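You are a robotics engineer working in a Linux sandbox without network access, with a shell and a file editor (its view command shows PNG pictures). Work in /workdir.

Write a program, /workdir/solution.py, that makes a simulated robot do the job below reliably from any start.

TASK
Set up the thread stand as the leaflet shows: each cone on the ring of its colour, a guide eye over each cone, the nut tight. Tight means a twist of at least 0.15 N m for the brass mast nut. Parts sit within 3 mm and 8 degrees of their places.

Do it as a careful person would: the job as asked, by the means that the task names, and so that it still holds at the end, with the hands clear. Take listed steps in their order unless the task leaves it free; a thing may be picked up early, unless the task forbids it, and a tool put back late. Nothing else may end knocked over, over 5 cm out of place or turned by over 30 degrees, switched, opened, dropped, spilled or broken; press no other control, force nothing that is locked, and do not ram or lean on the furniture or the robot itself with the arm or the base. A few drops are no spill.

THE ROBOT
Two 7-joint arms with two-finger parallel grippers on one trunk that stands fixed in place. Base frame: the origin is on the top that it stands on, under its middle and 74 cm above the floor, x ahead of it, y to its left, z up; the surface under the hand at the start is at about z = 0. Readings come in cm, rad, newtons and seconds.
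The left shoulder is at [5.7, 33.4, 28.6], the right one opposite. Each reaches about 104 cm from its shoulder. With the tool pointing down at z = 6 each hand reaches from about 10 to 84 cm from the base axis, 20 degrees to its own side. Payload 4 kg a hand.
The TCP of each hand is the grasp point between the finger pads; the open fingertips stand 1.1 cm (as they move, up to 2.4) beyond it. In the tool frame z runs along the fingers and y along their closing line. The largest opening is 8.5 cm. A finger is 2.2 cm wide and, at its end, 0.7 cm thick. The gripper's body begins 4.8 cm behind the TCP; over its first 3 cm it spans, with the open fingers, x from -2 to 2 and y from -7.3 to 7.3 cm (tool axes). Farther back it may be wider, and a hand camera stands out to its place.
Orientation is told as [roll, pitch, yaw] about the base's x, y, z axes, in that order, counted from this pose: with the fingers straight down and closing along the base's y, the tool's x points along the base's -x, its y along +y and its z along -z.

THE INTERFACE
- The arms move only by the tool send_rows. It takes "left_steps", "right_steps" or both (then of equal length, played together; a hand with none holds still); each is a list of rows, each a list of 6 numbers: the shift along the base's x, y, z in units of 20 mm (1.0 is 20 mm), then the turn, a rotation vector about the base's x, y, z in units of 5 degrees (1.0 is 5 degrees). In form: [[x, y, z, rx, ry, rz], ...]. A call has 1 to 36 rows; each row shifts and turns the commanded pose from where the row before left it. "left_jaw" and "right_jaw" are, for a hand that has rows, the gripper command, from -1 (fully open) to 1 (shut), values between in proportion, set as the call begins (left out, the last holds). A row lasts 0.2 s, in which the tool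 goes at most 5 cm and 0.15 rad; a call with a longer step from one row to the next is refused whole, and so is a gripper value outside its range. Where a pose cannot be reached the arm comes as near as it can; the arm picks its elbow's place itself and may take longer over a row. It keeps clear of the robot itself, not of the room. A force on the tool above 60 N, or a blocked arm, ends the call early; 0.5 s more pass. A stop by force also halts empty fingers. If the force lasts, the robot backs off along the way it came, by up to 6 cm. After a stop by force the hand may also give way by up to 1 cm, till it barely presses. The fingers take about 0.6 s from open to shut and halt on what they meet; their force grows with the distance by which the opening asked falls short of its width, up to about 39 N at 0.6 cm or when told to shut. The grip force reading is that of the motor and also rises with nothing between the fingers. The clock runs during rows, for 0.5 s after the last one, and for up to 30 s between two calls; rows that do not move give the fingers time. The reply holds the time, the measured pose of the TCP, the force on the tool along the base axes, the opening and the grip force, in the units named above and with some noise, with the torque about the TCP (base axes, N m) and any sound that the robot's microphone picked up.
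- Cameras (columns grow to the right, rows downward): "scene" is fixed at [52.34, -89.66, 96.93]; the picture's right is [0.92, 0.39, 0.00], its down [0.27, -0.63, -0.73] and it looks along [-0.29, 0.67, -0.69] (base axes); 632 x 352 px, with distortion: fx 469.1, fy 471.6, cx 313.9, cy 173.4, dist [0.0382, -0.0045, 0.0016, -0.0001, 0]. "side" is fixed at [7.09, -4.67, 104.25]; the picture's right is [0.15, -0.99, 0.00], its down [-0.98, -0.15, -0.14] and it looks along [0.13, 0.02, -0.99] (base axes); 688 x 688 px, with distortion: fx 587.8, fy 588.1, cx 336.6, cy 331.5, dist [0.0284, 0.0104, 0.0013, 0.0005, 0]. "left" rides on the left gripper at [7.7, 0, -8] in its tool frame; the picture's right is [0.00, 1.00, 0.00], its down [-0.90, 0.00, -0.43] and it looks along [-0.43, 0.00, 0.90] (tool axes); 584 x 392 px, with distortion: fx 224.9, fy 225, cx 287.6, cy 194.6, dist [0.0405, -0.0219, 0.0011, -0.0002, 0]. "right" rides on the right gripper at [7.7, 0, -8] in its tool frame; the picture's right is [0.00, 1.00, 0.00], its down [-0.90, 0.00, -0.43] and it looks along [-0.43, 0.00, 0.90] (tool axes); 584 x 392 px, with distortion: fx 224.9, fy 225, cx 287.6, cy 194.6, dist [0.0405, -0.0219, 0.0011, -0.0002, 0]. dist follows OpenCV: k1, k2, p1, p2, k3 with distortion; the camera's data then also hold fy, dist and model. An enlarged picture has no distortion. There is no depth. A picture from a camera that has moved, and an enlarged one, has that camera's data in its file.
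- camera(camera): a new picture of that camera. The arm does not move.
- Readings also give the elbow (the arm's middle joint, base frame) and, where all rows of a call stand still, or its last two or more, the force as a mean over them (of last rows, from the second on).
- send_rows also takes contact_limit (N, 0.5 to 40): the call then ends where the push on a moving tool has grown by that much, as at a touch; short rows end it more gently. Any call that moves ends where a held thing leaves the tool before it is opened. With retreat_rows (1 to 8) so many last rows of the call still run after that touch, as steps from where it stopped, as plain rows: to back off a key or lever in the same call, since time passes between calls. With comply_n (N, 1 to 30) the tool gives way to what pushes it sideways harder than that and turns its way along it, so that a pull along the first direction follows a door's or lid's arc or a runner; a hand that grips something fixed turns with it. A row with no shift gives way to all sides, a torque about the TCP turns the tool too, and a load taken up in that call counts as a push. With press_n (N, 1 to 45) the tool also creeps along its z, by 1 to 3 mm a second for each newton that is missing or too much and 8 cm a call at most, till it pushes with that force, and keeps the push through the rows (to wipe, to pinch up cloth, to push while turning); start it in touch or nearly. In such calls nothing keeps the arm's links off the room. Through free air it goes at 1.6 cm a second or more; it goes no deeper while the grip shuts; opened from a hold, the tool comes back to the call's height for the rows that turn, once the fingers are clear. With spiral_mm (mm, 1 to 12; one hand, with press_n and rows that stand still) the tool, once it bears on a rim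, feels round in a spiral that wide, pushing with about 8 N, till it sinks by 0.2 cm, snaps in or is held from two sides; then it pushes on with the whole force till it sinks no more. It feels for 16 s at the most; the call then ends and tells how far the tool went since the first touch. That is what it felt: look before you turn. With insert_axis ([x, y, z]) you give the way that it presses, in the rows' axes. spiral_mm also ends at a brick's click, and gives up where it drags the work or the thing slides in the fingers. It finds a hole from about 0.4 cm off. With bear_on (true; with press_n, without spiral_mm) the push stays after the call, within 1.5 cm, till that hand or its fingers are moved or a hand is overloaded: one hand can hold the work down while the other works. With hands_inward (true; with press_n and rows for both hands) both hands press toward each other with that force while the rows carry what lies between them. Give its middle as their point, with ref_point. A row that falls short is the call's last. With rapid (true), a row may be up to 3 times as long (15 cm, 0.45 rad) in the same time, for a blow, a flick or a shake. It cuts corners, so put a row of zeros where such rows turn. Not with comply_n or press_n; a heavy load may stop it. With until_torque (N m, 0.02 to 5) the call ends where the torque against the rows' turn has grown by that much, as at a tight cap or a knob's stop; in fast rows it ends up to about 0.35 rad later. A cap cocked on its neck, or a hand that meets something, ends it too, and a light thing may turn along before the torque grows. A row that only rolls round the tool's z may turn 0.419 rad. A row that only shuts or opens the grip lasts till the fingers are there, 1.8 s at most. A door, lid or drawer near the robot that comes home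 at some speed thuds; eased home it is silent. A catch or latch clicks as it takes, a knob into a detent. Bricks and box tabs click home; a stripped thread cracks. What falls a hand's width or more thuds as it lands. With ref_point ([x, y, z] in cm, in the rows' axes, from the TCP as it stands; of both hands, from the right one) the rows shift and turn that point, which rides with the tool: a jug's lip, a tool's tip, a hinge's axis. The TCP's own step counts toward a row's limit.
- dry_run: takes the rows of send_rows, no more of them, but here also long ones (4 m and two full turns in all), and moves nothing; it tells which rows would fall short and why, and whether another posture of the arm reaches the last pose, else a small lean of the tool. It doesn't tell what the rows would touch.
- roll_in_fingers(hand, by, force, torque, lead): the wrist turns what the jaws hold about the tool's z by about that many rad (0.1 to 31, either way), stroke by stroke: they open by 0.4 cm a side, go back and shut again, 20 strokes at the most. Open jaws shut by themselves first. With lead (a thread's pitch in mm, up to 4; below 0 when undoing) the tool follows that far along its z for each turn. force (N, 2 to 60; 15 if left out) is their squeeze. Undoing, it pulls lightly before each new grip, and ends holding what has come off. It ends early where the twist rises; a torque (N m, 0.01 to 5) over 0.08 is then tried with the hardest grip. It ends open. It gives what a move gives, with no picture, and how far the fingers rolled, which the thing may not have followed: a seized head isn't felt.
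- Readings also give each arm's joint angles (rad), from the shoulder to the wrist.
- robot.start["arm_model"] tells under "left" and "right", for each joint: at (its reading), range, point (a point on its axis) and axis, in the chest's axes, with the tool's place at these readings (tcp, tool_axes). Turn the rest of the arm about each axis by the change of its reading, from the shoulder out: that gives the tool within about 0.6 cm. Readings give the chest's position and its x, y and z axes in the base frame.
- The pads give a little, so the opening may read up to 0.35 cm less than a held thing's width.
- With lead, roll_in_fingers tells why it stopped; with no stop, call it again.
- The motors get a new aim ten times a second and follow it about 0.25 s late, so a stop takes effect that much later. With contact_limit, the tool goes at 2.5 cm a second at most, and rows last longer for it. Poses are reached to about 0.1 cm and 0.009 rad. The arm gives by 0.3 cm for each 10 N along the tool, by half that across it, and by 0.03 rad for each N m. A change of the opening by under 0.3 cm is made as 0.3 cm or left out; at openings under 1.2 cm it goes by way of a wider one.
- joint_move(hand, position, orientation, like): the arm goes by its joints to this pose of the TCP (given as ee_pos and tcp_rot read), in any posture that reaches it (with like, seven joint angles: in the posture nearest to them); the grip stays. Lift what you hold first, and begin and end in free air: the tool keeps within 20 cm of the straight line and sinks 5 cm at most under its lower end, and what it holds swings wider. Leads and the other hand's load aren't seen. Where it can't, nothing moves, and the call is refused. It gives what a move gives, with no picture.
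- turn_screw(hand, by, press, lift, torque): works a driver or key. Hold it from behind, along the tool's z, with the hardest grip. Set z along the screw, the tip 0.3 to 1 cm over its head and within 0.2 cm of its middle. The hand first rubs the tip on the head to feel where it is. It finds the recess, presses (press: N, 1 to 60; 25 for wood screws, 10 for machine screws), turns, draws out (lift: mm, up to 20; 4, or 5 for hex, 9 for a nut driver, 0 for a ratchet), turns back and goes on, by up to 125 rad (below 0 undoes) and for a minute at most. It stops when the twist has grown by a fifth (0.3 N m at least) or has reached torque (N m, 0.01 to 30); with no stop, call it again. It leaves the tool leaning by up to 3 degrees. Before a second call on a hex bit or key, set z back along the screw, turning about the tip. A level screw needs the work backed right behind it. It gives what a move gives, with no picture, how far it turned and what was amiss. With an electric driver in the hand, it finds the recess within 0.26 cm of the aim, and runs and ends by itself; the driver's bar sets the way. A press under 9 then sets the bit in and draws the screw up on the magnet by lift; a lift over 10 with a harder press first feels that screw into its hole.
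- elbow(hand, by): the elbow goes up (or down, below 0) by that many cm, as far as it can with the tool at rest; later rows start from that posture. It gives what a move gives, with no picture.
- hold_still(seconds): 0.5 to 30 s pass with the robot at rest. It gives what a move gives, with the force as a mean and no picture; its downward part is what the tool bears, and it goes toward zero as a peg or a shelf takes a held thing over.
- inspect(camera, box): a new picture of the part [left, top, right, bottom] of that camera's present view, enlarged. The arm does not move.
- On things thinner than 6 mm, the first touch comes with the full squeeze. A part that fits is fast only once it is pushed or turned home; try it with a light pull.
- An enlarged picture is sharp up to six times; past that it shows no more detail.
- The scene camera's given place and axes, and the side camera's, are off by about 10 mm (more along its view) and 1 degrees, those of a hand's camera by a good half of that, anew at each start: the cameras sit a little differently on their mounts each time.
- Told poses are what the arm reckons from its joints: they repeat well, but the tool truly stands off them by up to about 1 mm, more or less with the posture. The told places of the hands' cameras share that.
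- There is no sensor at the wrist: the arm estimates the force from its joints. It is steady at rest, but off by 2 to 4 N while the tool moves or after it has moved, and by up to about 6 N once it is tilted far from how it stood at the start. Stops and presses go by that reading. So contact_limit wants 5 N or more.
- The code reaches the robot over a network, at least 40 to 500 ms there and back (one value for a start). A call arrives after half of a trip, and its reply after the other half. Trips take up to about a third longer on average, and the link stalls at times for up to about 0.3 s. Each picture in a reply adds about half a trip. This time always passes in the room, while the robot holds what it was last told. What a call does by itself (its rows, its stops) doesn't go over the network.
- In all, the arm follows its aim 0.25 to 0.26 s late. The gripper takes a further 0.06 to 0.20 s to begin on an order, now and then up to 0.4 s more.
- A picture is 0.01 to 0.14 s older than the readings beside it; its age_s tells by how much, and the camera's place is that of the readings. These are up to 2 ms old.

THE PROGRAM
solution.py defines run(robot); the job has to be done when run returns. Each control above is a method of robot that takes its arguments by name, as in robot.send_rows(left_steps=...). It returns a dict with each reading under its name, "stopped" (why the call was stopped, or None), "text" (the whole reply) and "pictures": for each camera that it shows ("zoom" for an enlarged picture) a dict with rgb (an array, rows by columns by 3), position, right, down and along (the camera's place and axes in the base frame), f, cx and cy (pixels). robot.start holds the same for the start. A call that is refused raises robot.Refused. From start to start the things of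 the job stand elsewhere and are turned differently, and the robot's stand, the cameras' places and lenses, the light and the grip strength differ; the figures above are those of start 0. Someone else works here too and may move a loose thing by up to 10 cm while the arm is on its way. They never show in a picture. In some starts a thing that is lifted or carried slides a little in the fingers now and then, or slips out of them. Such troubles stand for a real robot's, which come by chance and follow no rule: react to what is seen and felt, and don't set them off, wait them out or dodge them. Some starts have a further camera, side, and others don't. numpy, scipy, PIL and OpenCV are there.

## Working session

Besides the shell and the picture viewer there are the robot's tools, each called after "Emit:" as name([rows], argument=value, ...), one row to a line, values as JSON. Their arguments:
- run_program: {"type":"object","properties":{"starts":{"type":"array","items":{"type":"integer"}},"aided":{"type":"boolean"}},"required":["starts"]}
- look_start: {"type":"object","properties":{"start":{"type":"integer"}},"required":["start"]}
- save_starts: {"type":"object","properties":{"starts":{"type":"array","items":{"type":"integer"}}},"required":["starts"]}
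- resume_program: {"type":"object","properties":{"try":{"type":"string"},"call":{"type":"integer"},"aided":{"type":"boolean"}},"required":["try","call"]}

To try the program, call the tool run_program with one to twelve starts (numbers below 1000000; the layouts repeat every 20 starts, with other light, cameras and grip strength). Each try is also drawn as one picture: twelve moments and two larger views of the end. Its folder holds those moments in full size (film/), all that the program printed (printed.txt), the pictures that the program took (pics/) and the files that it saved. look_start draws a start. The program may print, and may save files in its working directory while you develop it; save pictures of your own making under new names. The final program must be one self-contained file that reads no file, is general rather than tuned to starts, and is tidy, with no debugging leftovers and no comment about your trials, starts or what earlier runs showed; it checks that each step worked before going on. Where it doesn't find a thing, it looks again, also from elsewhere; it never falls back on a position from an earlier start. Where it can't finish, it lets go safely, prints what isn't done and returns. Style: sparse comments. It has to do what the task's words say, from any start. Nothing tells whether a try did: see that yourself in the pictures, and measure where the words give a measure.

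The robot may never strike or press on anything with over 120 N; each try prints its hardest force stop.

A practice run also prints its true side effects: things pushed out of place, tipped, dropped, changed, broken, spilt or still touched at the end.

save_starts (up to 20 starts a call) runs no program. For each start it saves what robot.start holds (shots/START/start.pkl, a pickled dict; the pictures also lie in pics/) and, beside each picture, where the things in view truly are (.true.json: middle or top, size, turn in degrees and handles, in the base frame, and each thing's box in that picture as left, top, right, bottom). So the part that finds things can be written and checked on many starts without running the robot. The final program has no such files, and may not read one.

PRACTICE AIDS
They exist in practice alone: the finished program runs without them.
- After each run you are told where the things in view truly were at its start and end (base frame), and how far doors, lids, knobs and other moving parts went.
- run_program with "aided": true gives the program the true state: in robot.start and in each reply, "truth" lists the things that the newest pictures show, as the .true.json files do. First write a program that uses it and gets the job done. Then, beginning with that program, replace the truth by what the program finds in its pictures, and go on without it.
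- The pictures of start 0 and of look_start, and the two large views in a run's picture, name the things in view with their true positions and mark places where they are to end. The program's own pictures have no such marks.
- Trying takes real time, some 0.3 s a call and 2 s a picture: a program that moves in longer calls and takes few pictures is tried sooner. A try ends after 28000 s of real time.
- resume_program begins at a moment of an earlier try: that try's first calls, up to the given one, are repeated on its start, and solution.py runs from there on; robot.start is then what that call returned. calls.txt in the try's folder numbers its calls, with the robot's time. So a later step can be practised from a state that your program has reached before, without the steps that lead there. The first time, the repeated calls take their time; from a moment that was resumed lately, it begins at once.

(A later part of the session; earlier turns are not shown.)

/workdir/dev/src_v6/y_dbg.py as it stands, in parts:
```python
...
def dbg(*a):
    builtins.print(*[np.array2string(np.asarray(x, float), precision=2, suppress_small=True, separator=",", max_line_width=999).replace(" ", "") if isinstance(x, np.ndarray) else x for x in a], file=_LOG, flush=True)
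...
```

```bash
cd /workdir; cat > dev/l.sh <<'E'
#!/bin/bash
# l.sh run from-pattern lines
grep -m1 -A${3:-40} "$2" /workdir/runs/$1*/dbg.txt | sed 's/miss \[[^]]*\] \[[^]]*\] //; s/ sag .* j \[[^]]*\]//' | cut -c1-${W:-190}
E
chmod +x dev/l.sh; dev/l.sh 026_start350 "STEP mast" 34; echo; dev/l.sh 026_start353 "STEP mast" 90 | grep -v "let down"
```

```text
STEP mast 390.0 c265 real 430
    move left [49.44,-2.17,27.95,1.31,0.] F [1.6,-0.5,-0.2] o 5.99  
  fit mast  [47.46,-9.45,0.8] yaw -0.190 match 1.00 #101 c268
pick mast [47.46,-9.45,0.8] left [0.,109.13] cost 0.4
    move left [47.46,-9.45,29.56,1.9,0.] F [0.8,0.,0.4] o 2.81  
  fit mast  [47.51,-9.46,0.8] yaw -0.184 match 0.88 #102 c271
    move left [47.46,-9.45,29.56,1.9,0.] F [1.1,-0.3,0.1] o 2.81  
    move left [47.46,-9.45,23.41,1.9,0.] F [1.2,0.2,-0.2] o 2.81  
    move left [47.46,-9.45,16.86,1.9,0.] F [0.9,-1.4,0.2] o 2.81  
    move left [47.46,-9.45,16.86,1.9,-0.] F [2.,-0.4,0.5] o 1.19  
  gripped 1.19 29.9
    move left [47.45,-9.45,21.36,1.9,0.] F [0.6,0.6,-1.4] o 1.19  
  hold mast [0.06,0.01,-0.] [-8.6,-9.75,-0.03] sq 1.20 match 0.93 #103 c278
    let down [6.5,6.5,6.5,8.5,11.5,14.5,15.5,15.5,15.5,15.5,13.5,11.7,8.8,5.9]
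    move left [20.11,-5.81,21.95,1.75,0.01] F [0.1,-0.8,0.3] o 0.19 stopped in row 8 (left hand): the held thing left the tool; the commanded pose is now the measured one 
DROP mast [26.13,-8.15,31.59] 3.7, -33.69, 70.61]
left joints allow a turn about the tool's z of: [3.665, -3.491]
chest position: [-0.02, -0.01, 28.59]
chest axes: [[1.0, 0.0, 0.0], [0.0, 1.0, 0.0], [0.0, 0.0, 1.0]]
heard: thud
stopped in row 8 (left hand): the held thing left the tool; the commanded pose is now the measured one
  picture #104
  picture #105
    move left [26.13,-8.15,31.59,1.79,0.01] F [0.5,-0.2,-0.6] o 2.81  
TROUBLE the mast slipped out of the fingers
STEP mast 415.1 c283 real 452
    move left [26.09,-7.46,28.,1.79,0.] F [1.1,0.,-1.] o 2.81  
  fit block  [47.4,-9.36,0.] yaw 0.595 match 0.69 #106 c292
    move left [43.55,-2.69,27.95,2.09,0.] F [0.3,-1.5,0.1] o 2.81  
  fit mast  [47.43,-9.38,0.8] yaw -0.737 match 0.23 #107 c295
    move left [22.88,58.,42.,3.82,0.] F [2.1,-1.,-0.2] o 2.81  
    move right [41.29,-14.05,27.95,-2.49,0.] F [0.,-0.4,1.3] o 6.64  
  fit mast  [47.47,-9.35,0.8] yaw -0.362 match 0.25 #108 c300
TROUBLE the mast is not where it was
STEP mast 435.1 c300 real 467

STEP mast 495.5 c305 real 514
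    move left [33.61,16.71,27.95,1.96,0.] F [-0.2,-1.2,-1.3] o 6.01  
  fit mast  [36.57,9.53,0.8] yaw 0.610 match 1.00 #107 c308
pick mast [36.57,9.53,0.8] left [0.,94.93] cost 0.2
    move left [36.57,9.53,29.56,1.66,0.] F [-0.1,0.8,-0.9] o 2.81  
  fit mast  [36.58,9.54,0.8] yaw 0.614 match 0.90 #108 c311
    move left [36.57,9.53,29.56,1.66,0.] F [-0.3,1.,-0.7] o 2.81  
    move left [36.57,9.53,23.41,1.66,0.] F [-0.7,0.,0.6] o 2.81  
    move left [36.57,9.53,16.86,1.66,0.] F [0.,0.3,-0.1] o 2.81  
    move left [36.56,9.53,16.86,1.66,0.] F [0.2,0.3,0.3] o 1.21  
  gripped 1.21 34.3
    move left [36.55,9.52,21.36,1.66,0.] F [0.5,-0.1,-2.8] o 1.21  
  hold mast [-0.02,0.02,0.] [-5.93,-1.36,0.] sq 1.20 match 0.99 #109 c318
    move left [17.69,8.88,21.99,1.06,0.01] F [-0.4,0.6,-1.6] o 1.21  
  fit base  [17.69,8.86,-0.03] yaw 0.009 match 0.99 #110 c321
  hold mast [-0.03,0.03,0.01] [1.86,5.8,-0.01] sq 1.20 match 0.92 #111 c323
    move left [17.67,8.81,21.99,1.06,-0.] F [-0.2,0.3,-1.9] o 1.21  
    move left [17.67,8.81,21.05,1.06,-0.] F [0.6,-0.6,-1.8] o 1.21  
  fit base  [17.71,8.87,-0.02] yaw 0.009 match 0.99 #112 c326
  hold mast [-0.31,-0.02,0.] [-1.22,15.99,0.01] sq 1.20 match 0.84 #113 c328
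  hold mast [-0.13,-0.01,-0.55] [1.47,-28.63,0.02] sq 1.20 match 0.68 #114 c328
    move left [17.7,8.87,20.46,1.06,-0.02] F [-0.7,-0.1,-0.6] o 1.21  
    move left [17.7,8.87,17.16,1.06,-0.02] F [-1.8,0.4,-0.9] o 1.21 stopped in row 4 (left hand): the force on the tool changed by as much as was asked; the commanded pose now lies on the ro
  inserted: short 2.62 F [-1.8,0.4,-0.9]
  peek stuck #115 c331 []
    move left [17.7,8.86,21.06,1.06,-0.02] F [-1.,0.4,-3.4] o 1.21  
    move left [17.7,8.87,21.06,1.06,-0.02] F [-1.1,0.2,-3.6] o 1.21  
  fit base  [17.7,8.86,-0.02] yaw 0.009 match 0.99 #116 c334
  hold mast [-0.37,0.02,0.] [2.03,18.64,-0.02] sq 1.20 match 0.63 #117 c336
  hold mast [0.48,0.06,-0.43] [-1.39,-86.8,-0.06] sq 1.20 match 0.65 #118 c336
    move left [17.74,8.91,20.46,1.06,-0.04] F [-1.5,0.4,-1.3] o 1.21  
    move left [17.74,8.91,17.16,1.06,-0.04] F [-1.,-0.2,-0.6] o 1.21 stopped in row 4 (left hand): the force on the tool changed by as much as was asked; the commanded pose now lies on the r
    spiral -0.04, 0.527, 1.534, 0.019, 1.644, 0.585]
right_elbow: [4.5, -33.0, 70.59]
left joints allow a turn about the tool's z of: [2.094, -4.014]
the left tool went since the first touch: [0.27, 0.03, -0.03]
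chest position: [0.01, 0.01, 28.58]
chest axes: [[1.0, 0.0, 0.0], [0.0, 1.0, 0.0], [0.0, 0.0, 1.0]]
  inserted: short 2.58 F [-2.6,0.,5.2]
  peek stuck #119 c340 []
    move left [18.02,8.87,21.06,1.04,-0.03] F [-1.2,-0.6,-1.5] o 1.21  
    move left [17.74,8.91,21.06,1.06,-0.04] F [-0.6,0.1,-2.1] o 1.21  
  fit base  [17.72,8.87,-0.04] yaw 0.009 match 0.99 #120 c343
  hold mast [-0.38,0.06,0.01] [2.3,18.21,-0.02] sq 1.20 match 0.56 #121 c345
  hold mast [-0.19,0.07,-0.56] [-0.19,-41.54,-0.] sq 1.20 match 0.64 #122 c345
    move left [17.76,8.92,20.44,1.06,-0.04] F [0.,0.3,-1.2] o 1.21  
    move left [17.76,8.92,17.14,1.06,-0.04] F [-0.8,-0.7,-0.1] o 1.21 stopped in row 4 (left hand): the force on the tool changed by as much as was asked; the commanded pose now lies on the 
    spiral -0.04, 0.527, 1.534, 0.019, 1.644, 0.585]
right_elbow: [4.5, -33.0, 70.59]
left joints allow a turn about the tool's z of: [2.094, -4.014]
the left tool went since the first touch: [0.23, 0.03, -0.03]
chest position: [0.01, 0.01, 28.58]
chest axes: [[1.0, 0.0, 0.0], [0.0, 1.0, 0.0], [0.0, 0.0, 1.0]]
  inserted: short 2.56 F [-1.8,0.3,6.5]
  peek stuck #123 c349 []
    move left [18.03,8.94,21.04,1.06,-0.03] F [-1.9,0.4,-3.6] o 1.21  
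TROUBLE the mast does not go on
    move left [18.03,8.96,29.59,1.06,-0.03] F [1.,1.,-3.5] o 1.21  
    move left [36.57,9.61,21.37,1.66,-0.04] F [-0.9,0.4,-0.9] o 1.21  
  hold mast [0.35,0.09,0.01] [4.91,-17.03,0.04] sq 1.20 match 0.90 #124 c355
    move left [36.67,9.54,21.31,1.66,-0.02] F [-0.9,0.,-1.8] o 1.21  
    move left [36.67,9.54,18.37,1.66,-0.02] F [-0.7,-0.3,-0.6] o 1.21  
    move left [36.67,9.54,16.82,1.66,-0.02] F [-0.2,1.5,3.] o 1.21  
    move left [36.68,9.54,16.82,1.66,-0.02] F [-0.7,0.2,0.2] o 2.42  
    move left [36.69,9.54,29.57,1.66,-0.02] F [-1.4,0.7,-0.4] o 2.42  
STEP mast 596.8 c360 real 731
    move left [34.57,16.97,27.95,1.83,0.] F [0.7,0.6,0.3] o 2.42  
  fit mast  [36.62,9.62,0.8] yaw 0.623 match 1.00 #125 c363
pick mast [36.62,9.62,0.8] left [8.,95.7] cost 1.4
    move left [36.62,9.63,29.69,1.67,0.14] F [-1.9,0.5,-1.4] o 2.81  
  fit mast  [36.59,9.63,0.8] yaw 0.622 match 0.87 #126 c366
    move left [36.62,9.63,29.69,1.67,0.14] F [-1.9,0.1,-0.6] o 2.81  
    move left [36.62,9.63,23.54,1.67,0.14] F [-1.3,0.6,-0.8] o 2.81  
    move left [36.62,9.63,16.99,1.67,0.14] F [0.,0.4,1.1] o 2.81  
    move left [36.61,9.63,16.99,1.67,0.14] F [0.2,0.4,1.3] o 1.21  
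  gripped 1.21 35.7
    move left [36.6,9.63,21.49,1.67,0.14] F [-0.9,1.4,-2.3] o 1.21  
  hold mast [-0.03,0.05,0.01] [-5.7,-0.46,-0.01] sq 1.20 match 0.90 #127 c373
    move left [17.78,8.88,22.11,1.06,0.14] F [-1.1,0.8,-1.6] o 1.21  
  fit base  [17.67,8.85,-0.04] yaw 0.009 match 0.99 #128 c376
  hold mast [-0.03,0.,0.01] [0.31,3.64,0.] sq 1.20 match 0.93 #129 c378
    move left [17.73,8.84,22.1,1.06,0.14] F [-0.6,1.9,-2.4] o 1.21  
    move left [17.73,8.84,21.16,1.06,0.14] F [-0.3,0.6,-0.6] o 1.21  
  fit base  [17.67,8.87,-0.05] yaw 0.009 match 0.97 #130 c381
  hold mast [-0.,0.01,0.01] [2.27,-2.02,0.] sq 1.20 match 0.93 #131 c383
    move left [17.75,8.88,20.54,1.06,0.14] F [0.4,0.4,-0.2] o 1.21  
    move left [17.75,8.88,17.24,1.06,0.14] F [-0.7,-0.1,-0.2] o 1.21 stopped in row 14 (left hand): the force on the tool changed by as much as was asked; the commanded pose now lies on the 
  inserted: short 0.05 F [-0.7,-0.1,-0.2]
```

View /workdir/runs/026_start350/film.png

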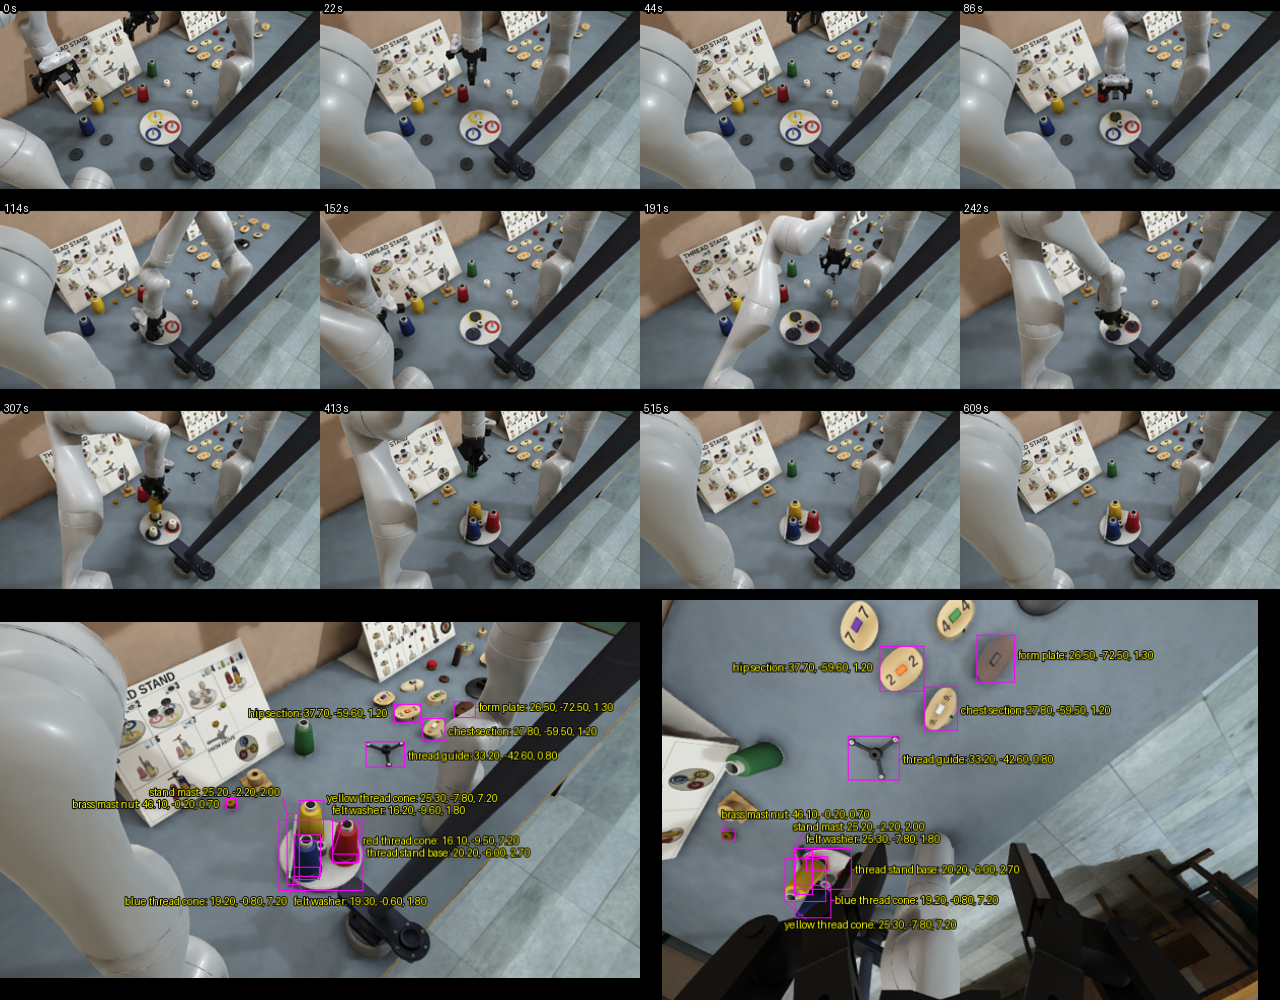

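```bash
cd /workdir/runs; python3 - <<'E'
import cv2,numpy as np
r='026_start353/'
rows=[np.hstack([cv2.imread(r+'fit%03d%s.jpg'%(n,s)) for s in 'ab']) for n in (111,113)]
rows.append(np.hstack([cv2.imread('026_start350/fit104a.jpg'),cv2.imread(r+'fit115a.jpg')]))
cv2.imwrite('/tmp/a.png',np.vstack(rows))
E
```

```text
Traceback (most recent call last):
  File "<stdin>", line 4, in <module>
ValueError: all the input array dimensions except for the concatenation axis must match exactly, but along dimension 0, the array at index 0 has size 392 and the array at index 1 has size 391
```

View /tmp/a.png

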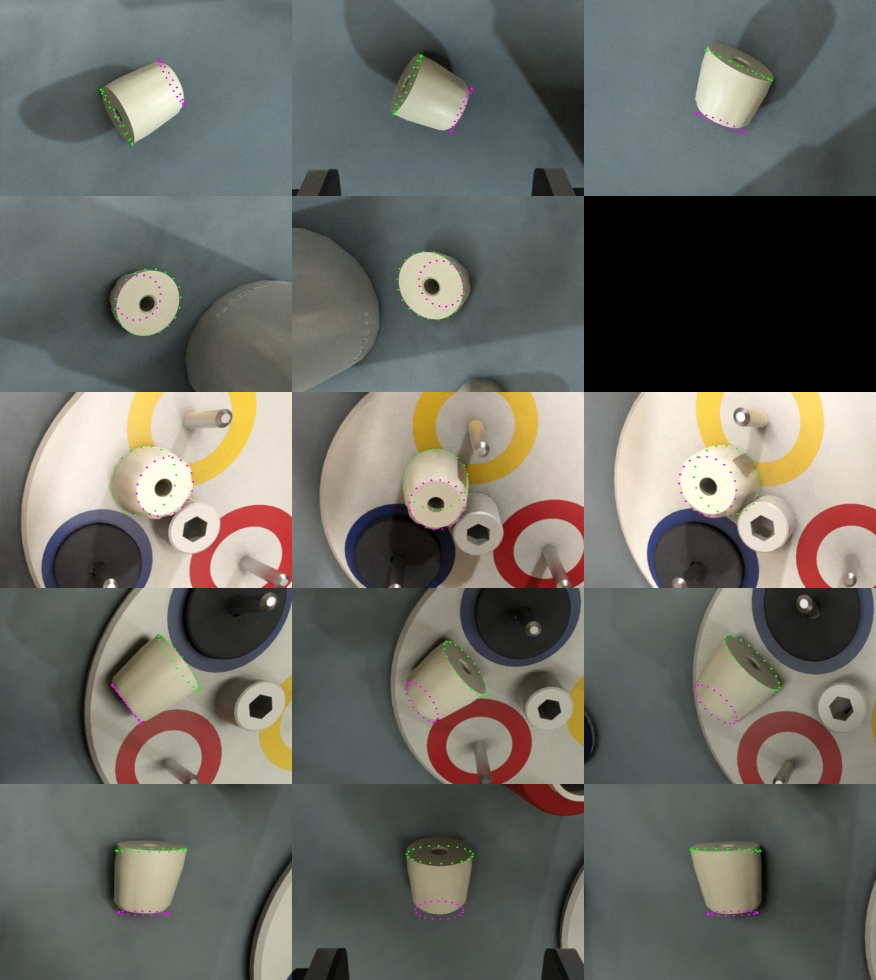

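```bash
cd /workdir/runs; cat > ../dev/grid.py <<'E'
import cv2,numpy as np,sys,glob
# grid.py cols file...
c=int(sys.argv[1]); ims=[cv2.resize(cv2.imread(glob.glob('/workdir/runs/'+f)[0]),(584*2//max(c,2),392*2//max(c,2))) for f in sys.argv[2:]]
ims+=[ims[0]*0]*(-len(ims)%c)
cv2.imwrite('/tmp/a.png',np.vstack([np.hstack(ims[k:k+c]) for k in range(0,len(ims),c)]))
E
python3 ../dev/grid.py 2 026_start353/fit11{1,3}{a,b}.jpg 026_start350/fit104a.jpg 026_start353/fit115a.jpg
```

```text
(no output)
```

View /tmp/a.png

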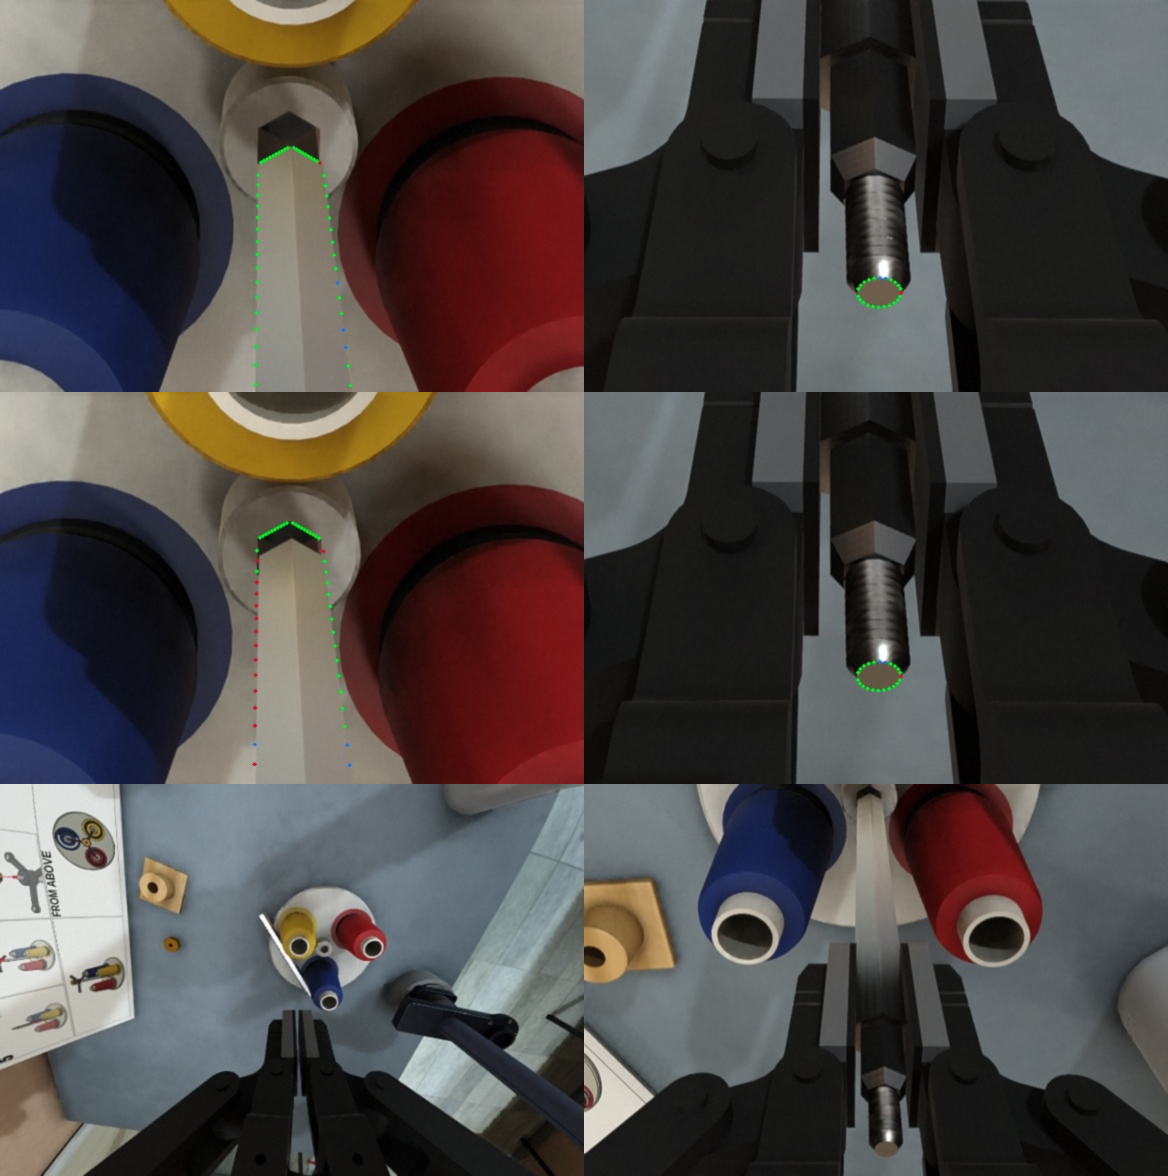

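```bash
cd /workdir; for s in 354 355 357; do echo == $s; grep -B9 -A0 "^TROUBLE" runs/026_start$s/dbg.txt | sed 's/miss \[[^]]*\] \[[^]]*\] //; s/ sag .* j \[[^]]*\]//' | grep -v "  move" | cut -c1-150; done; echo; grep -B14 "does not sit right" runs/026_start352/dbg.txt | sed 's/miss \[[^]]*\] \[[^]]*\] //; s/ sag .* j \[[^]]*\]//' | cut -c1-150; grep -h "LIE\|righting" runs/026_*/dbg.txt
```

```text
== 354
  fit washer  [29.15,-16.1,1.34] yaw -1.076 match 0.99 #31 c127
STEP washer 130.1 c127 real 146
pick washer [32.97,4.28,0.] right [0.,255.] cost 1.3
  fit washer  [33.01,4.32,0.] yaw 0.000 match 1.00 #32 c130
  fit washer  [33.56,4.42,0.] yaw 0.000 match 0.00 #33 c133
TROUBLE the washer is not where it was
== 355
  fit washer  [31.73,2.95,1.36] yaw -0.438 match 0.99 #39 c126
STEP washer 157.7 c126 real 174
pick washer [15.55,32.21,0.] right [-30.,165.] cost 10.0
  fit washer  [15.55,31.93,0.] yaw 0.000 match 1.00 #40 c129
  fit washer  [15.39,31.94,0.] yaw 0.000 match 0.29 #41 c132
TROUBLE the washer is not where it was
--
  fit washer  [15.52,32.02,0.] yaw 0.000 match 0.92 #42 c144
pick washer [15.52,32.02,0.] right [-30.,165.] cost 11.0
  fit washer  [15.53,31.95,0.] yaw 0.000 match 1.00 #43 c149
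  fit washer  [15.43,31.95,0.] yaw 0.000 match 0.41 #44 c152
TROUBLE the washer is not where it was
== 357
  fit guide  [31.38,-70.72,0.] yaw 1.130 match 0.10 #23 c73
leaflet [53.66,1.49,-0.02] 2.05 
STEP washer 91.4 c77 real 112
pick washer [23.78,24.45,0.] right [0.,315.] cost 1.3
  fit washer  [23.86,24.38,0.] yaw 0.000 match 1.00 #24 c80
  fit washer  [23.35,24.6,0.] yaw 0.000 match 0.15 #25 c83
TROUBLE the washer is not where it was

    move right [27.69,-9.79,8.85,-2.49,-0.14] F [1.3,1.5,1.] o 4.79  
  fit base  [30.58,-5.16,0.01] yaw -0.003 match 0.98 #54 c194
  hold washer [-0.01,-0.04,-0.] [0.6,1.21,0.] sq 4.91 match 0.91 #55 c195
    move right [27.72,-9.82,8.26,-2.49,-0.14] F [0.7,1.7,-1.1] o 4.79  
    move right [27.72,-9.82,3.56,-2.49,-0.14] F [-1.2,1.7,1.] o 4.96 stopped in row 15 (right hand): the held thing left the tool; the commanded pose 
  hold washer [-0.44,-0.01,-0.] [-1.09,0.84,0.] sq 5.10 match 0.39 #56 c198
  hold washer [-0.84,-0.01,0.21] [-3.59,127.49,0.35] sq 4.78 match 0.75 #57 c198
  inserted: short 0.77 F [-1.2,1.7,1.]
  peek stuck #58 c199 []
    move right [27.72,-9.81,8.86,-2.49,-0.14] F [-0.8,-0.7,-1.1] o 4.96  
    move right [27.72,-9.82,8.86,-2.49,-0.14] F [-0.8,-0.7,-1.1] o 4.96  
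  fit base  [30.59,-5.16,0.03] yaw -0.003 match 0.86 #59 c202
  hold washer [-0.37,-0.1,-0.] [-0.03,0.01,-0.] sq 4.18 match 0.05 #60 c203
  hold washer [-0.53,-0.02,-0.77] [-0.5,131.82,0.04] sq 4.47 match 0.23 #61 c203
TROUBLE the washer does not sit right in the fingers
```

```bash
cd /workdir/dev; ls; wc src/*; cat src/i_job.py
```

```text
build.py
collect.py
data.py
dims.py
ed.py
exlib.py
fallen_data.py
grid.py
grips.py
holds.py
l.sh
layouts.py
log.sh
m1.py
m2.py
m3.py
m4.py
mont.py
show.py
src
src_v1
src_v2
src_v3
src_v4
src_v5
src_v6
t_fallen.py
t_find.py
t_fit.py
t_lie.py
t_reach.py
t_right.py
t_wrist.py
vis0.py
z_exp_drop.py
z_exp_rescue.py
z_exp_washer.py
    63    234   1786 src/a_head.py
    54    308   2603 src/b_view.py
   102    593   4322 src/c_parts.py
   233   1460  11920 src/d_find.py
   131    876   6927 src/d_fit.py
    94    672   5592 src/d_tumbled.py
    60    468   3108 src/e_room.py
   267   1431  13200 src/f_arm.py
   198   1319  11267 src/g_scene.py
   321   2019  17718 src/h_job.py
   138   1014   8551 src/h_rescue.py
   316   1430  14053 src/i_job.py
   101    852   7248 src/y_dbg.py
  2078  12676 108295 total
# The job

ATTEMPTS = 10
NUT_TORQUE, NUT_LEAD = 0.22, 1.0
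NUT_START = 2.3


@dataclass(eq=False)
class Step:
    """A part, the kind of thing that takes it, its seat in that thing's frame, and how far it slides on."""
    kind: str
    host: str
    seat: np.ndarray
    entry: float
    colour: str = ""
    part: Thing = None

    def __str__(self):
        return f"{self.colour} {self.kind}".strip()


class Job(Rescuer):
    def __init__(self, robot):
        super().__init__(robot)
        self.steps = [Step("washer", "base", pin + DISC_TOP * UP, 4.0) for pin in PINS]
        self.steps += [Step("holder", "base", pin + 2.2 * UP, 3.2) for pin in PINS]
        self.steps += [Step("cone", "base", pin + 2.2 * UP, 3.4) for pin in PINS]
        self.steps += [Step("mast", "base", SOCKET_FLOOR * UP, SOCKET_TOP - SOCKET_FLOOR),
                       Step("guide", "mast", MAST_SHOULDER * UP, MAST_LENGTH - MAST_SHOULDER),
                       Step("nut", "guide", NUT_START * UP, MAST_LENGTH - MAST_SHOULDER - NUT_START)]
        self.tight = self.square = self.turned_back = False

    def fitted(self, kind):
        return self.base if kind == "base" else next(step.part for step in self.steps if step.kind == kind)

    def loose(self, kind, colour=""):
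        return [thing for thing in self.all_of(kind) if thing not in self.riders and colour in ("", thing.colour)]

    def missing(self):
        wanted = [(step.kind, step.colour) for step in self.steps if not step.part]
        return {kind for kind, colour in wanted if len(self.loose(kind, colour)) < wanted.count((kind, colour))}

    def seat_of(self, step):
        host = self.fitted(step.host)
        return Thing(step.kind, host.place + host.axes @ step.seat, host.yaw, step.colour)

    def tick_off(self, step, part):
        step.part = part
        self.riders.append(part)

    def undone(self):
        return ([f"fitting the {step}" for step in self.steps if not step.part] + ["tightening the nut"] * (not self.tight)
                + ["setting the guide's eyes over the cones"] * (not self.square))

    def scan_for_missing(self, arm):
        """Scan from where the arm is; tells whether all parts are known now."""
        self.scan(arm, sorted("block" if kind == "mast" else kind for kind in self.missing() | {"cone"}))
        if not self.all_of("mast"):
            self.things += [Thing("mast", block.place + MAST_FOOT_IN_BLOCK * UP) for block in self.all_of("block")[:1]]
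        return not self.missing()

    def search(self):
        return any(self.scan_for_missing(arm) for arm in self.lookouts(self.base.place))

    def first_glance(self):
        bases = [base for picture in self.rig.robot.start["pictures"].values() for base in find_bases(View(picture))]
        if bases:
            best = max(bases, key=lambda base: base.score)
            self.move_base(best.place, best.yaw)
            self.base_in_doubt = False
        self.find_leaflets(self.base.place)

    def get_ready(self):
        if self.base_in_doubt:
            self.find_base()
        arm = min(self.arms, key=lambda arm: apart(arm.shoulder, self.base.place))
        self.use(arm)
        view = arm.look_at(circle(self.base.place, DISC_RADIUS), 1.0)
        colours = [ring_colour(view, self.base.place + self.base.axes @ pin + DISC_TOP * UP) for pin in PINS]
        dbg("rings", colours)
        if sorted(colours) != sorted(RING_COLOURS):
            self.base_in_doubt = True
            raise Trouble("the rings' colours could not be told")
        for step, colour in zip((step for step in self.steps if step.kind == "cone"), colours):
            step.colour = colour
        self.search()
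        self.find_leaflets(self.base.place)
        return True

    def check_seats(self, kind):
        """A part that has slipped out may have fallen on to a seat."""
        arm = self.look_round(self.base.place)
        for step in self.steps:
            if arm and step.kind == kind and not step.part and self.sits(arm, self.seat_of(step)):
                self.things.append(self.seat_of(step))
                self.tick_off(step, self.things[-1])
                dbg("  found on its seat:", str(step))

    def vantages(self, kind):
        """Bring a camera over where things were lost and, while one of this kind is missing, to the lookouts."""
        while self.last_seen:
            arm = self.look_round(self.last_seen.pop())
            if arm:
                yield arm
        lookouts = self.lookouts(self.base.place)
        while kind in self.missing() and (arm := next(lookouts, None)):
            yield arm

    def take_stock(self, step):
        """Find again what has been moved or lost."""
        if self.base_in_doubt:
            self.find_base()
        refuted = []
        for count, arm in enumerate(self.vantages(step.kind)):
            self.scan_for_missing(arm)
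            if step.kind in self.missing():
                overview = arm.picture(PAST_FINGERS)
                if count == 0:
                    self.check_seats(step.kind)
                if step.kind in self.missing() and step.kind in BODIES:
                    self.rescue(step, overview, refuted)
        if not (step.part or self.loose(step.kind, step.colour)):
            raise Trouble(f"no {step} was found")
        if step.kind == "mast" and not step.part:
            mast = self.loose("mast")[0]
            arms = sorted(self.arms, key=lambda arm: apart(arm.shoulder, mast.place) + 15 * (arm in self.resting))
            if not any(self.use(arm) or self.look_down_on(arm, mast) and self.measure(arm, mast, 1.2) for arm in arms):
                self.lose(mast)

    def sight_seat(self, arm, step):
        """The seat as the camera of the carrying hand sees it."""
        host = self.fitted(step.host)
        frame = self.fit(arm, host, 0.5, 0.2 * (step.host == "base")) or self.fit(arm, host, 2.5, 0.2)
        if not frame:
            return None
        self.move_base(self.base.place + frame.place - host.place, frame.yaw if host is self.base else self.base.yaw)
        host.yaw = frame.yaw
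        return Thing(step.kind, frame.points(step.seat[None])[0], frame.yaw, step.colour)

    def insert(self, arm, step):
        """Put the held part on its seat, over which it hangs; gives the seat."""
        if step.host != "base":
            self.look_down_on(arm, self.fitted("mast"), load_balls(step.kind, 4), arm.pose[3:4], arm.pose[4])
        seat = self.sight_seat(arm, step)
        if not seat:
            self.base_in_doubt = True
            raise Trouble(f"the {step.host} is not where it was")
        self.confirm_hold(arm)
        pose = self.pose_for(arm, seat)
        arm.slide(np.r_[pose[:2], arm.pose[2], pose[3:]])
        for attempt in range(3):
            if not arm.slide(raised(pose, step.entry + 1.0), **({} if attempt else {"contact_limit": TOUCH})):
                self.check_hold(arm)
                raise Trouble(f"the {step} met something on its way")
            if step.host == "base":
                seat = self.sight_seat(arm, step) or seat
            self.confirm_hold(arm)
            pose = self.pose_for(arm, seat)
            arm.slide(raised(pose, step.entry + 0.4), 0.3)
            arm.slide(raised(pose, -0.3), 0.25, contact_limit=TOUCH)
            self.check_hold(arm)
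            if attempt and self.held.place[2] > seat.place[2] + 0.25:
                arm.feel_down(3, 8)
                self.check_hold(arm)
            dbg("  inserted: short %.2f" % (self.held.place[2] - seat.place[2]), "F", arm.read("contact_force"))
            if self.held.place[2] < seat.place[2] + 0.25:
                return seat
            PEEK(self, arm, "stuck")
            arm.shift_to(pose[2] + step.entry + 1.0, 0.5)
        raise Trouble(f"the {step} does not go on")

    def sits(self, arm, thing):
        frame = self.fit(arm, thing, 0.5, 0.3)
        return bool(frame) and np.abs(frame.place - thing.place).max() < 0.3

    def is_seated(self, arm, thing):
        return self.sits(arm, thing) or self.seen_from_above(arm, thing, self.sits)

    def fit_part(self, step):
        STATE(self, step)
        self.take_stock(step)
        if step.part:
            return True
        seat, leans = self.seat_of(step), LEANS if step.host == "base" else LEANS[:1]
        options = [(thing, self.transfers(thing, seat, leans)) for thing in self.loose(step.kind, step.colour)]
        thing, ways = min(options, key=lambda option: option[1][0][0] if option[1] else np.inf)
        if not ways or ways[0][0] > 12:
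            relays = self.relays(thing, seat, leans)
            if relays and (not ways or relays[0][0] < ways[0][0]):
                self.put_aside(self.pick(thing, relays[0][1]), [spot for _, _, spot in relays])
                return False
        arm = self.pick(thing, ways)
        if not self.carry(arm, seat, max(CARRY_HEIGHT, step.entry + 1.5)):
            raise Trouble(f"the {arm.name} arm does not get the {step} to its seat")
        seat = self.insert(arm, step)
        thing.place, thing.yaw = seat.place, seat.yaw
        if step.kind == "nut":
            self.held = None
            self.screw_down(arm)
        else:
            self.let_go(arm)
            if not self.is_seated(arm, thing):
                self.lose(thing, "does not sit in its place")
        self.tick_off(step, thing)
        return True

    def reach_for(self, arm, thing):
        """Bring the open fingers round a part on top of the mast; gives the hand's pose there."""
        costs = self.stance_costs(arm, thing, 0, [self.fitted(kind) for kind in ("mast", "guide", "nut")])
        costs += np.abs(wrap(thing.yaw + YAWS - arm.pose[3]))
        _, _, yaw = self.hover_over(thing, [(0, arm, 0, thing.yaw + YAWS[k]) for k in best_apart(costs, 3)])
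        grip = grip_poses(thing.kind, thing.place, [yaw], 0)[0]
        if not arm.slide(grip, contact_limit=TOUCH):
            raise Trouble(f"the hand met something on its way to the {thing.kind}")
        return grip

    def screw_down(self, arm):
        """Run the nut down until it takes the torque, and go up; the fingers are round it."""
        STATE(self, "screw down")
        for _ in range(5):
            reply = self.rig.call("roll_in_fingers", hand=arm.name, by=31, force=20, torque=NUT_TORQUE, lead=NUT_LEAD)
            dbg("  roll", arm.place, arm.read("tcp_rot"), reply["text"][reply["text"].find("fingers rolled"):].replace("\n", "; "))
            arm.resync()
            PEEK(self, arm, "rolled")
            self.tight = "torque asked" in (reply["stopped"] or "")
            if self.tight:
                break
        self.back_out()

    def confirm_nut(self, step):
        """The nut has to have taken the torque and to sit on the guide; else it is turned on, or fitted anew."""
        STATE(self, "confirm nut")
        if not step.part:
            self.fit_part(step)
            return False
        arm, nut = self.arm, step.part
        nut.place = self.fitted("guide").place + KINDS["guide"].height * UP
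        self.tight = self.tight and self.is_seated(arm, nut)
        if self.tight:
            return True
        nut.place = nut.place + 0.35 * UP
        frame = self.look_down_on(arm, nut) and self.fit(arm, nut, 0.6, 0.4)
        if not frame:
            step.part = None
            self.riders.remove(nut)
            self.lose(nut, "is not on the mast")
        nut.place = frame.place
        self.reach_for(arm, nut)
        self.screw_down(arm)
        return False

    def square_up(self):
        """Tightening turns mast and guide to the end of their play: turn them back by the guide's hub."""
        STATE(self, "square up")
        arm, guide = self.arm, self.fitted("guide")
        if not self.seen_from_above(arm, guide, lambda arm, guide: self.measure(arm, guide, 0.6, 0.3)):
            raise Trouble("the guide was not seen on the mast")
        error = wrap(guide.yaw - self.base.yaw, THIRD)
        dbg("  guide is off by %.1f deg" % np.degrees(error))
        self.square = abs(error) < np.radians(5.0 if self.turned_back else 2.2)
        if not self.square:
            self.turned_back = True
            grip = self.reach_for(arm, guide)
            arm.set_jaws(KINDS["guide"].width - 0.3)
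            arm.follow(grip - np.linspace(0, 0.85 * error, 5)[1:, None] * np.eye(5)[3])
            arm.set_jaws(KINDS["guide"].width + SPARE_OPENING)
            self.back_out()
        return self.square

    def recover(self):
        """Get the hand up and empty."""
        if self.arm:
            self.back_out()
        if self.held:
            self.check_hold(self.arm)
            self.note_setback(self.arm, self.lean, self.origin.place)
            self.put_aside(self.arm, [self.origin, *self.free_spots(self.held)])

    def keep_at(self, action, *arguments):
        """Repeat an action until it tells that it is done."""
        for _ in range(ATTEMPTS):
            try:
                self.recover()
                if action(*arguments):
                    return
            except Trouble as trouble:
                dbg("TROUBLE", trouble)
                print(f"Trying again: {trouble}.")
        raise Trouble("too many attempts failed")

    def clear_hands(self):
        for arm in self.arms:
            self.rest(arm)
        return True


def run(robot):
    job = Job(SPY(robot))
    try:
        RESTORE(job) or job.first_glance()
        RESTORED() or job.keep_at(job.get_ready)
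        for step in job.steps:
            if not step.part:
                job.keep_at(job.fit_part, step)
        job.keep_at(job.confirm_nut, job.steps[-1])
        job.keep_at(job.square_up)
    except Trouble as trouble:
        print(f"Giving up: {trouble}.")
    try:
        job.keep_at(job.clear_hands)
    except Trouble:
        print("The hands could not be got clear.")
    print("Not done: " + ", ".join(job.undone()) + "." if job.undone() else "The thread stand is set up.")
    dbg("END", job.undone(), job.rig.readings["t"], FINAL(job))
```

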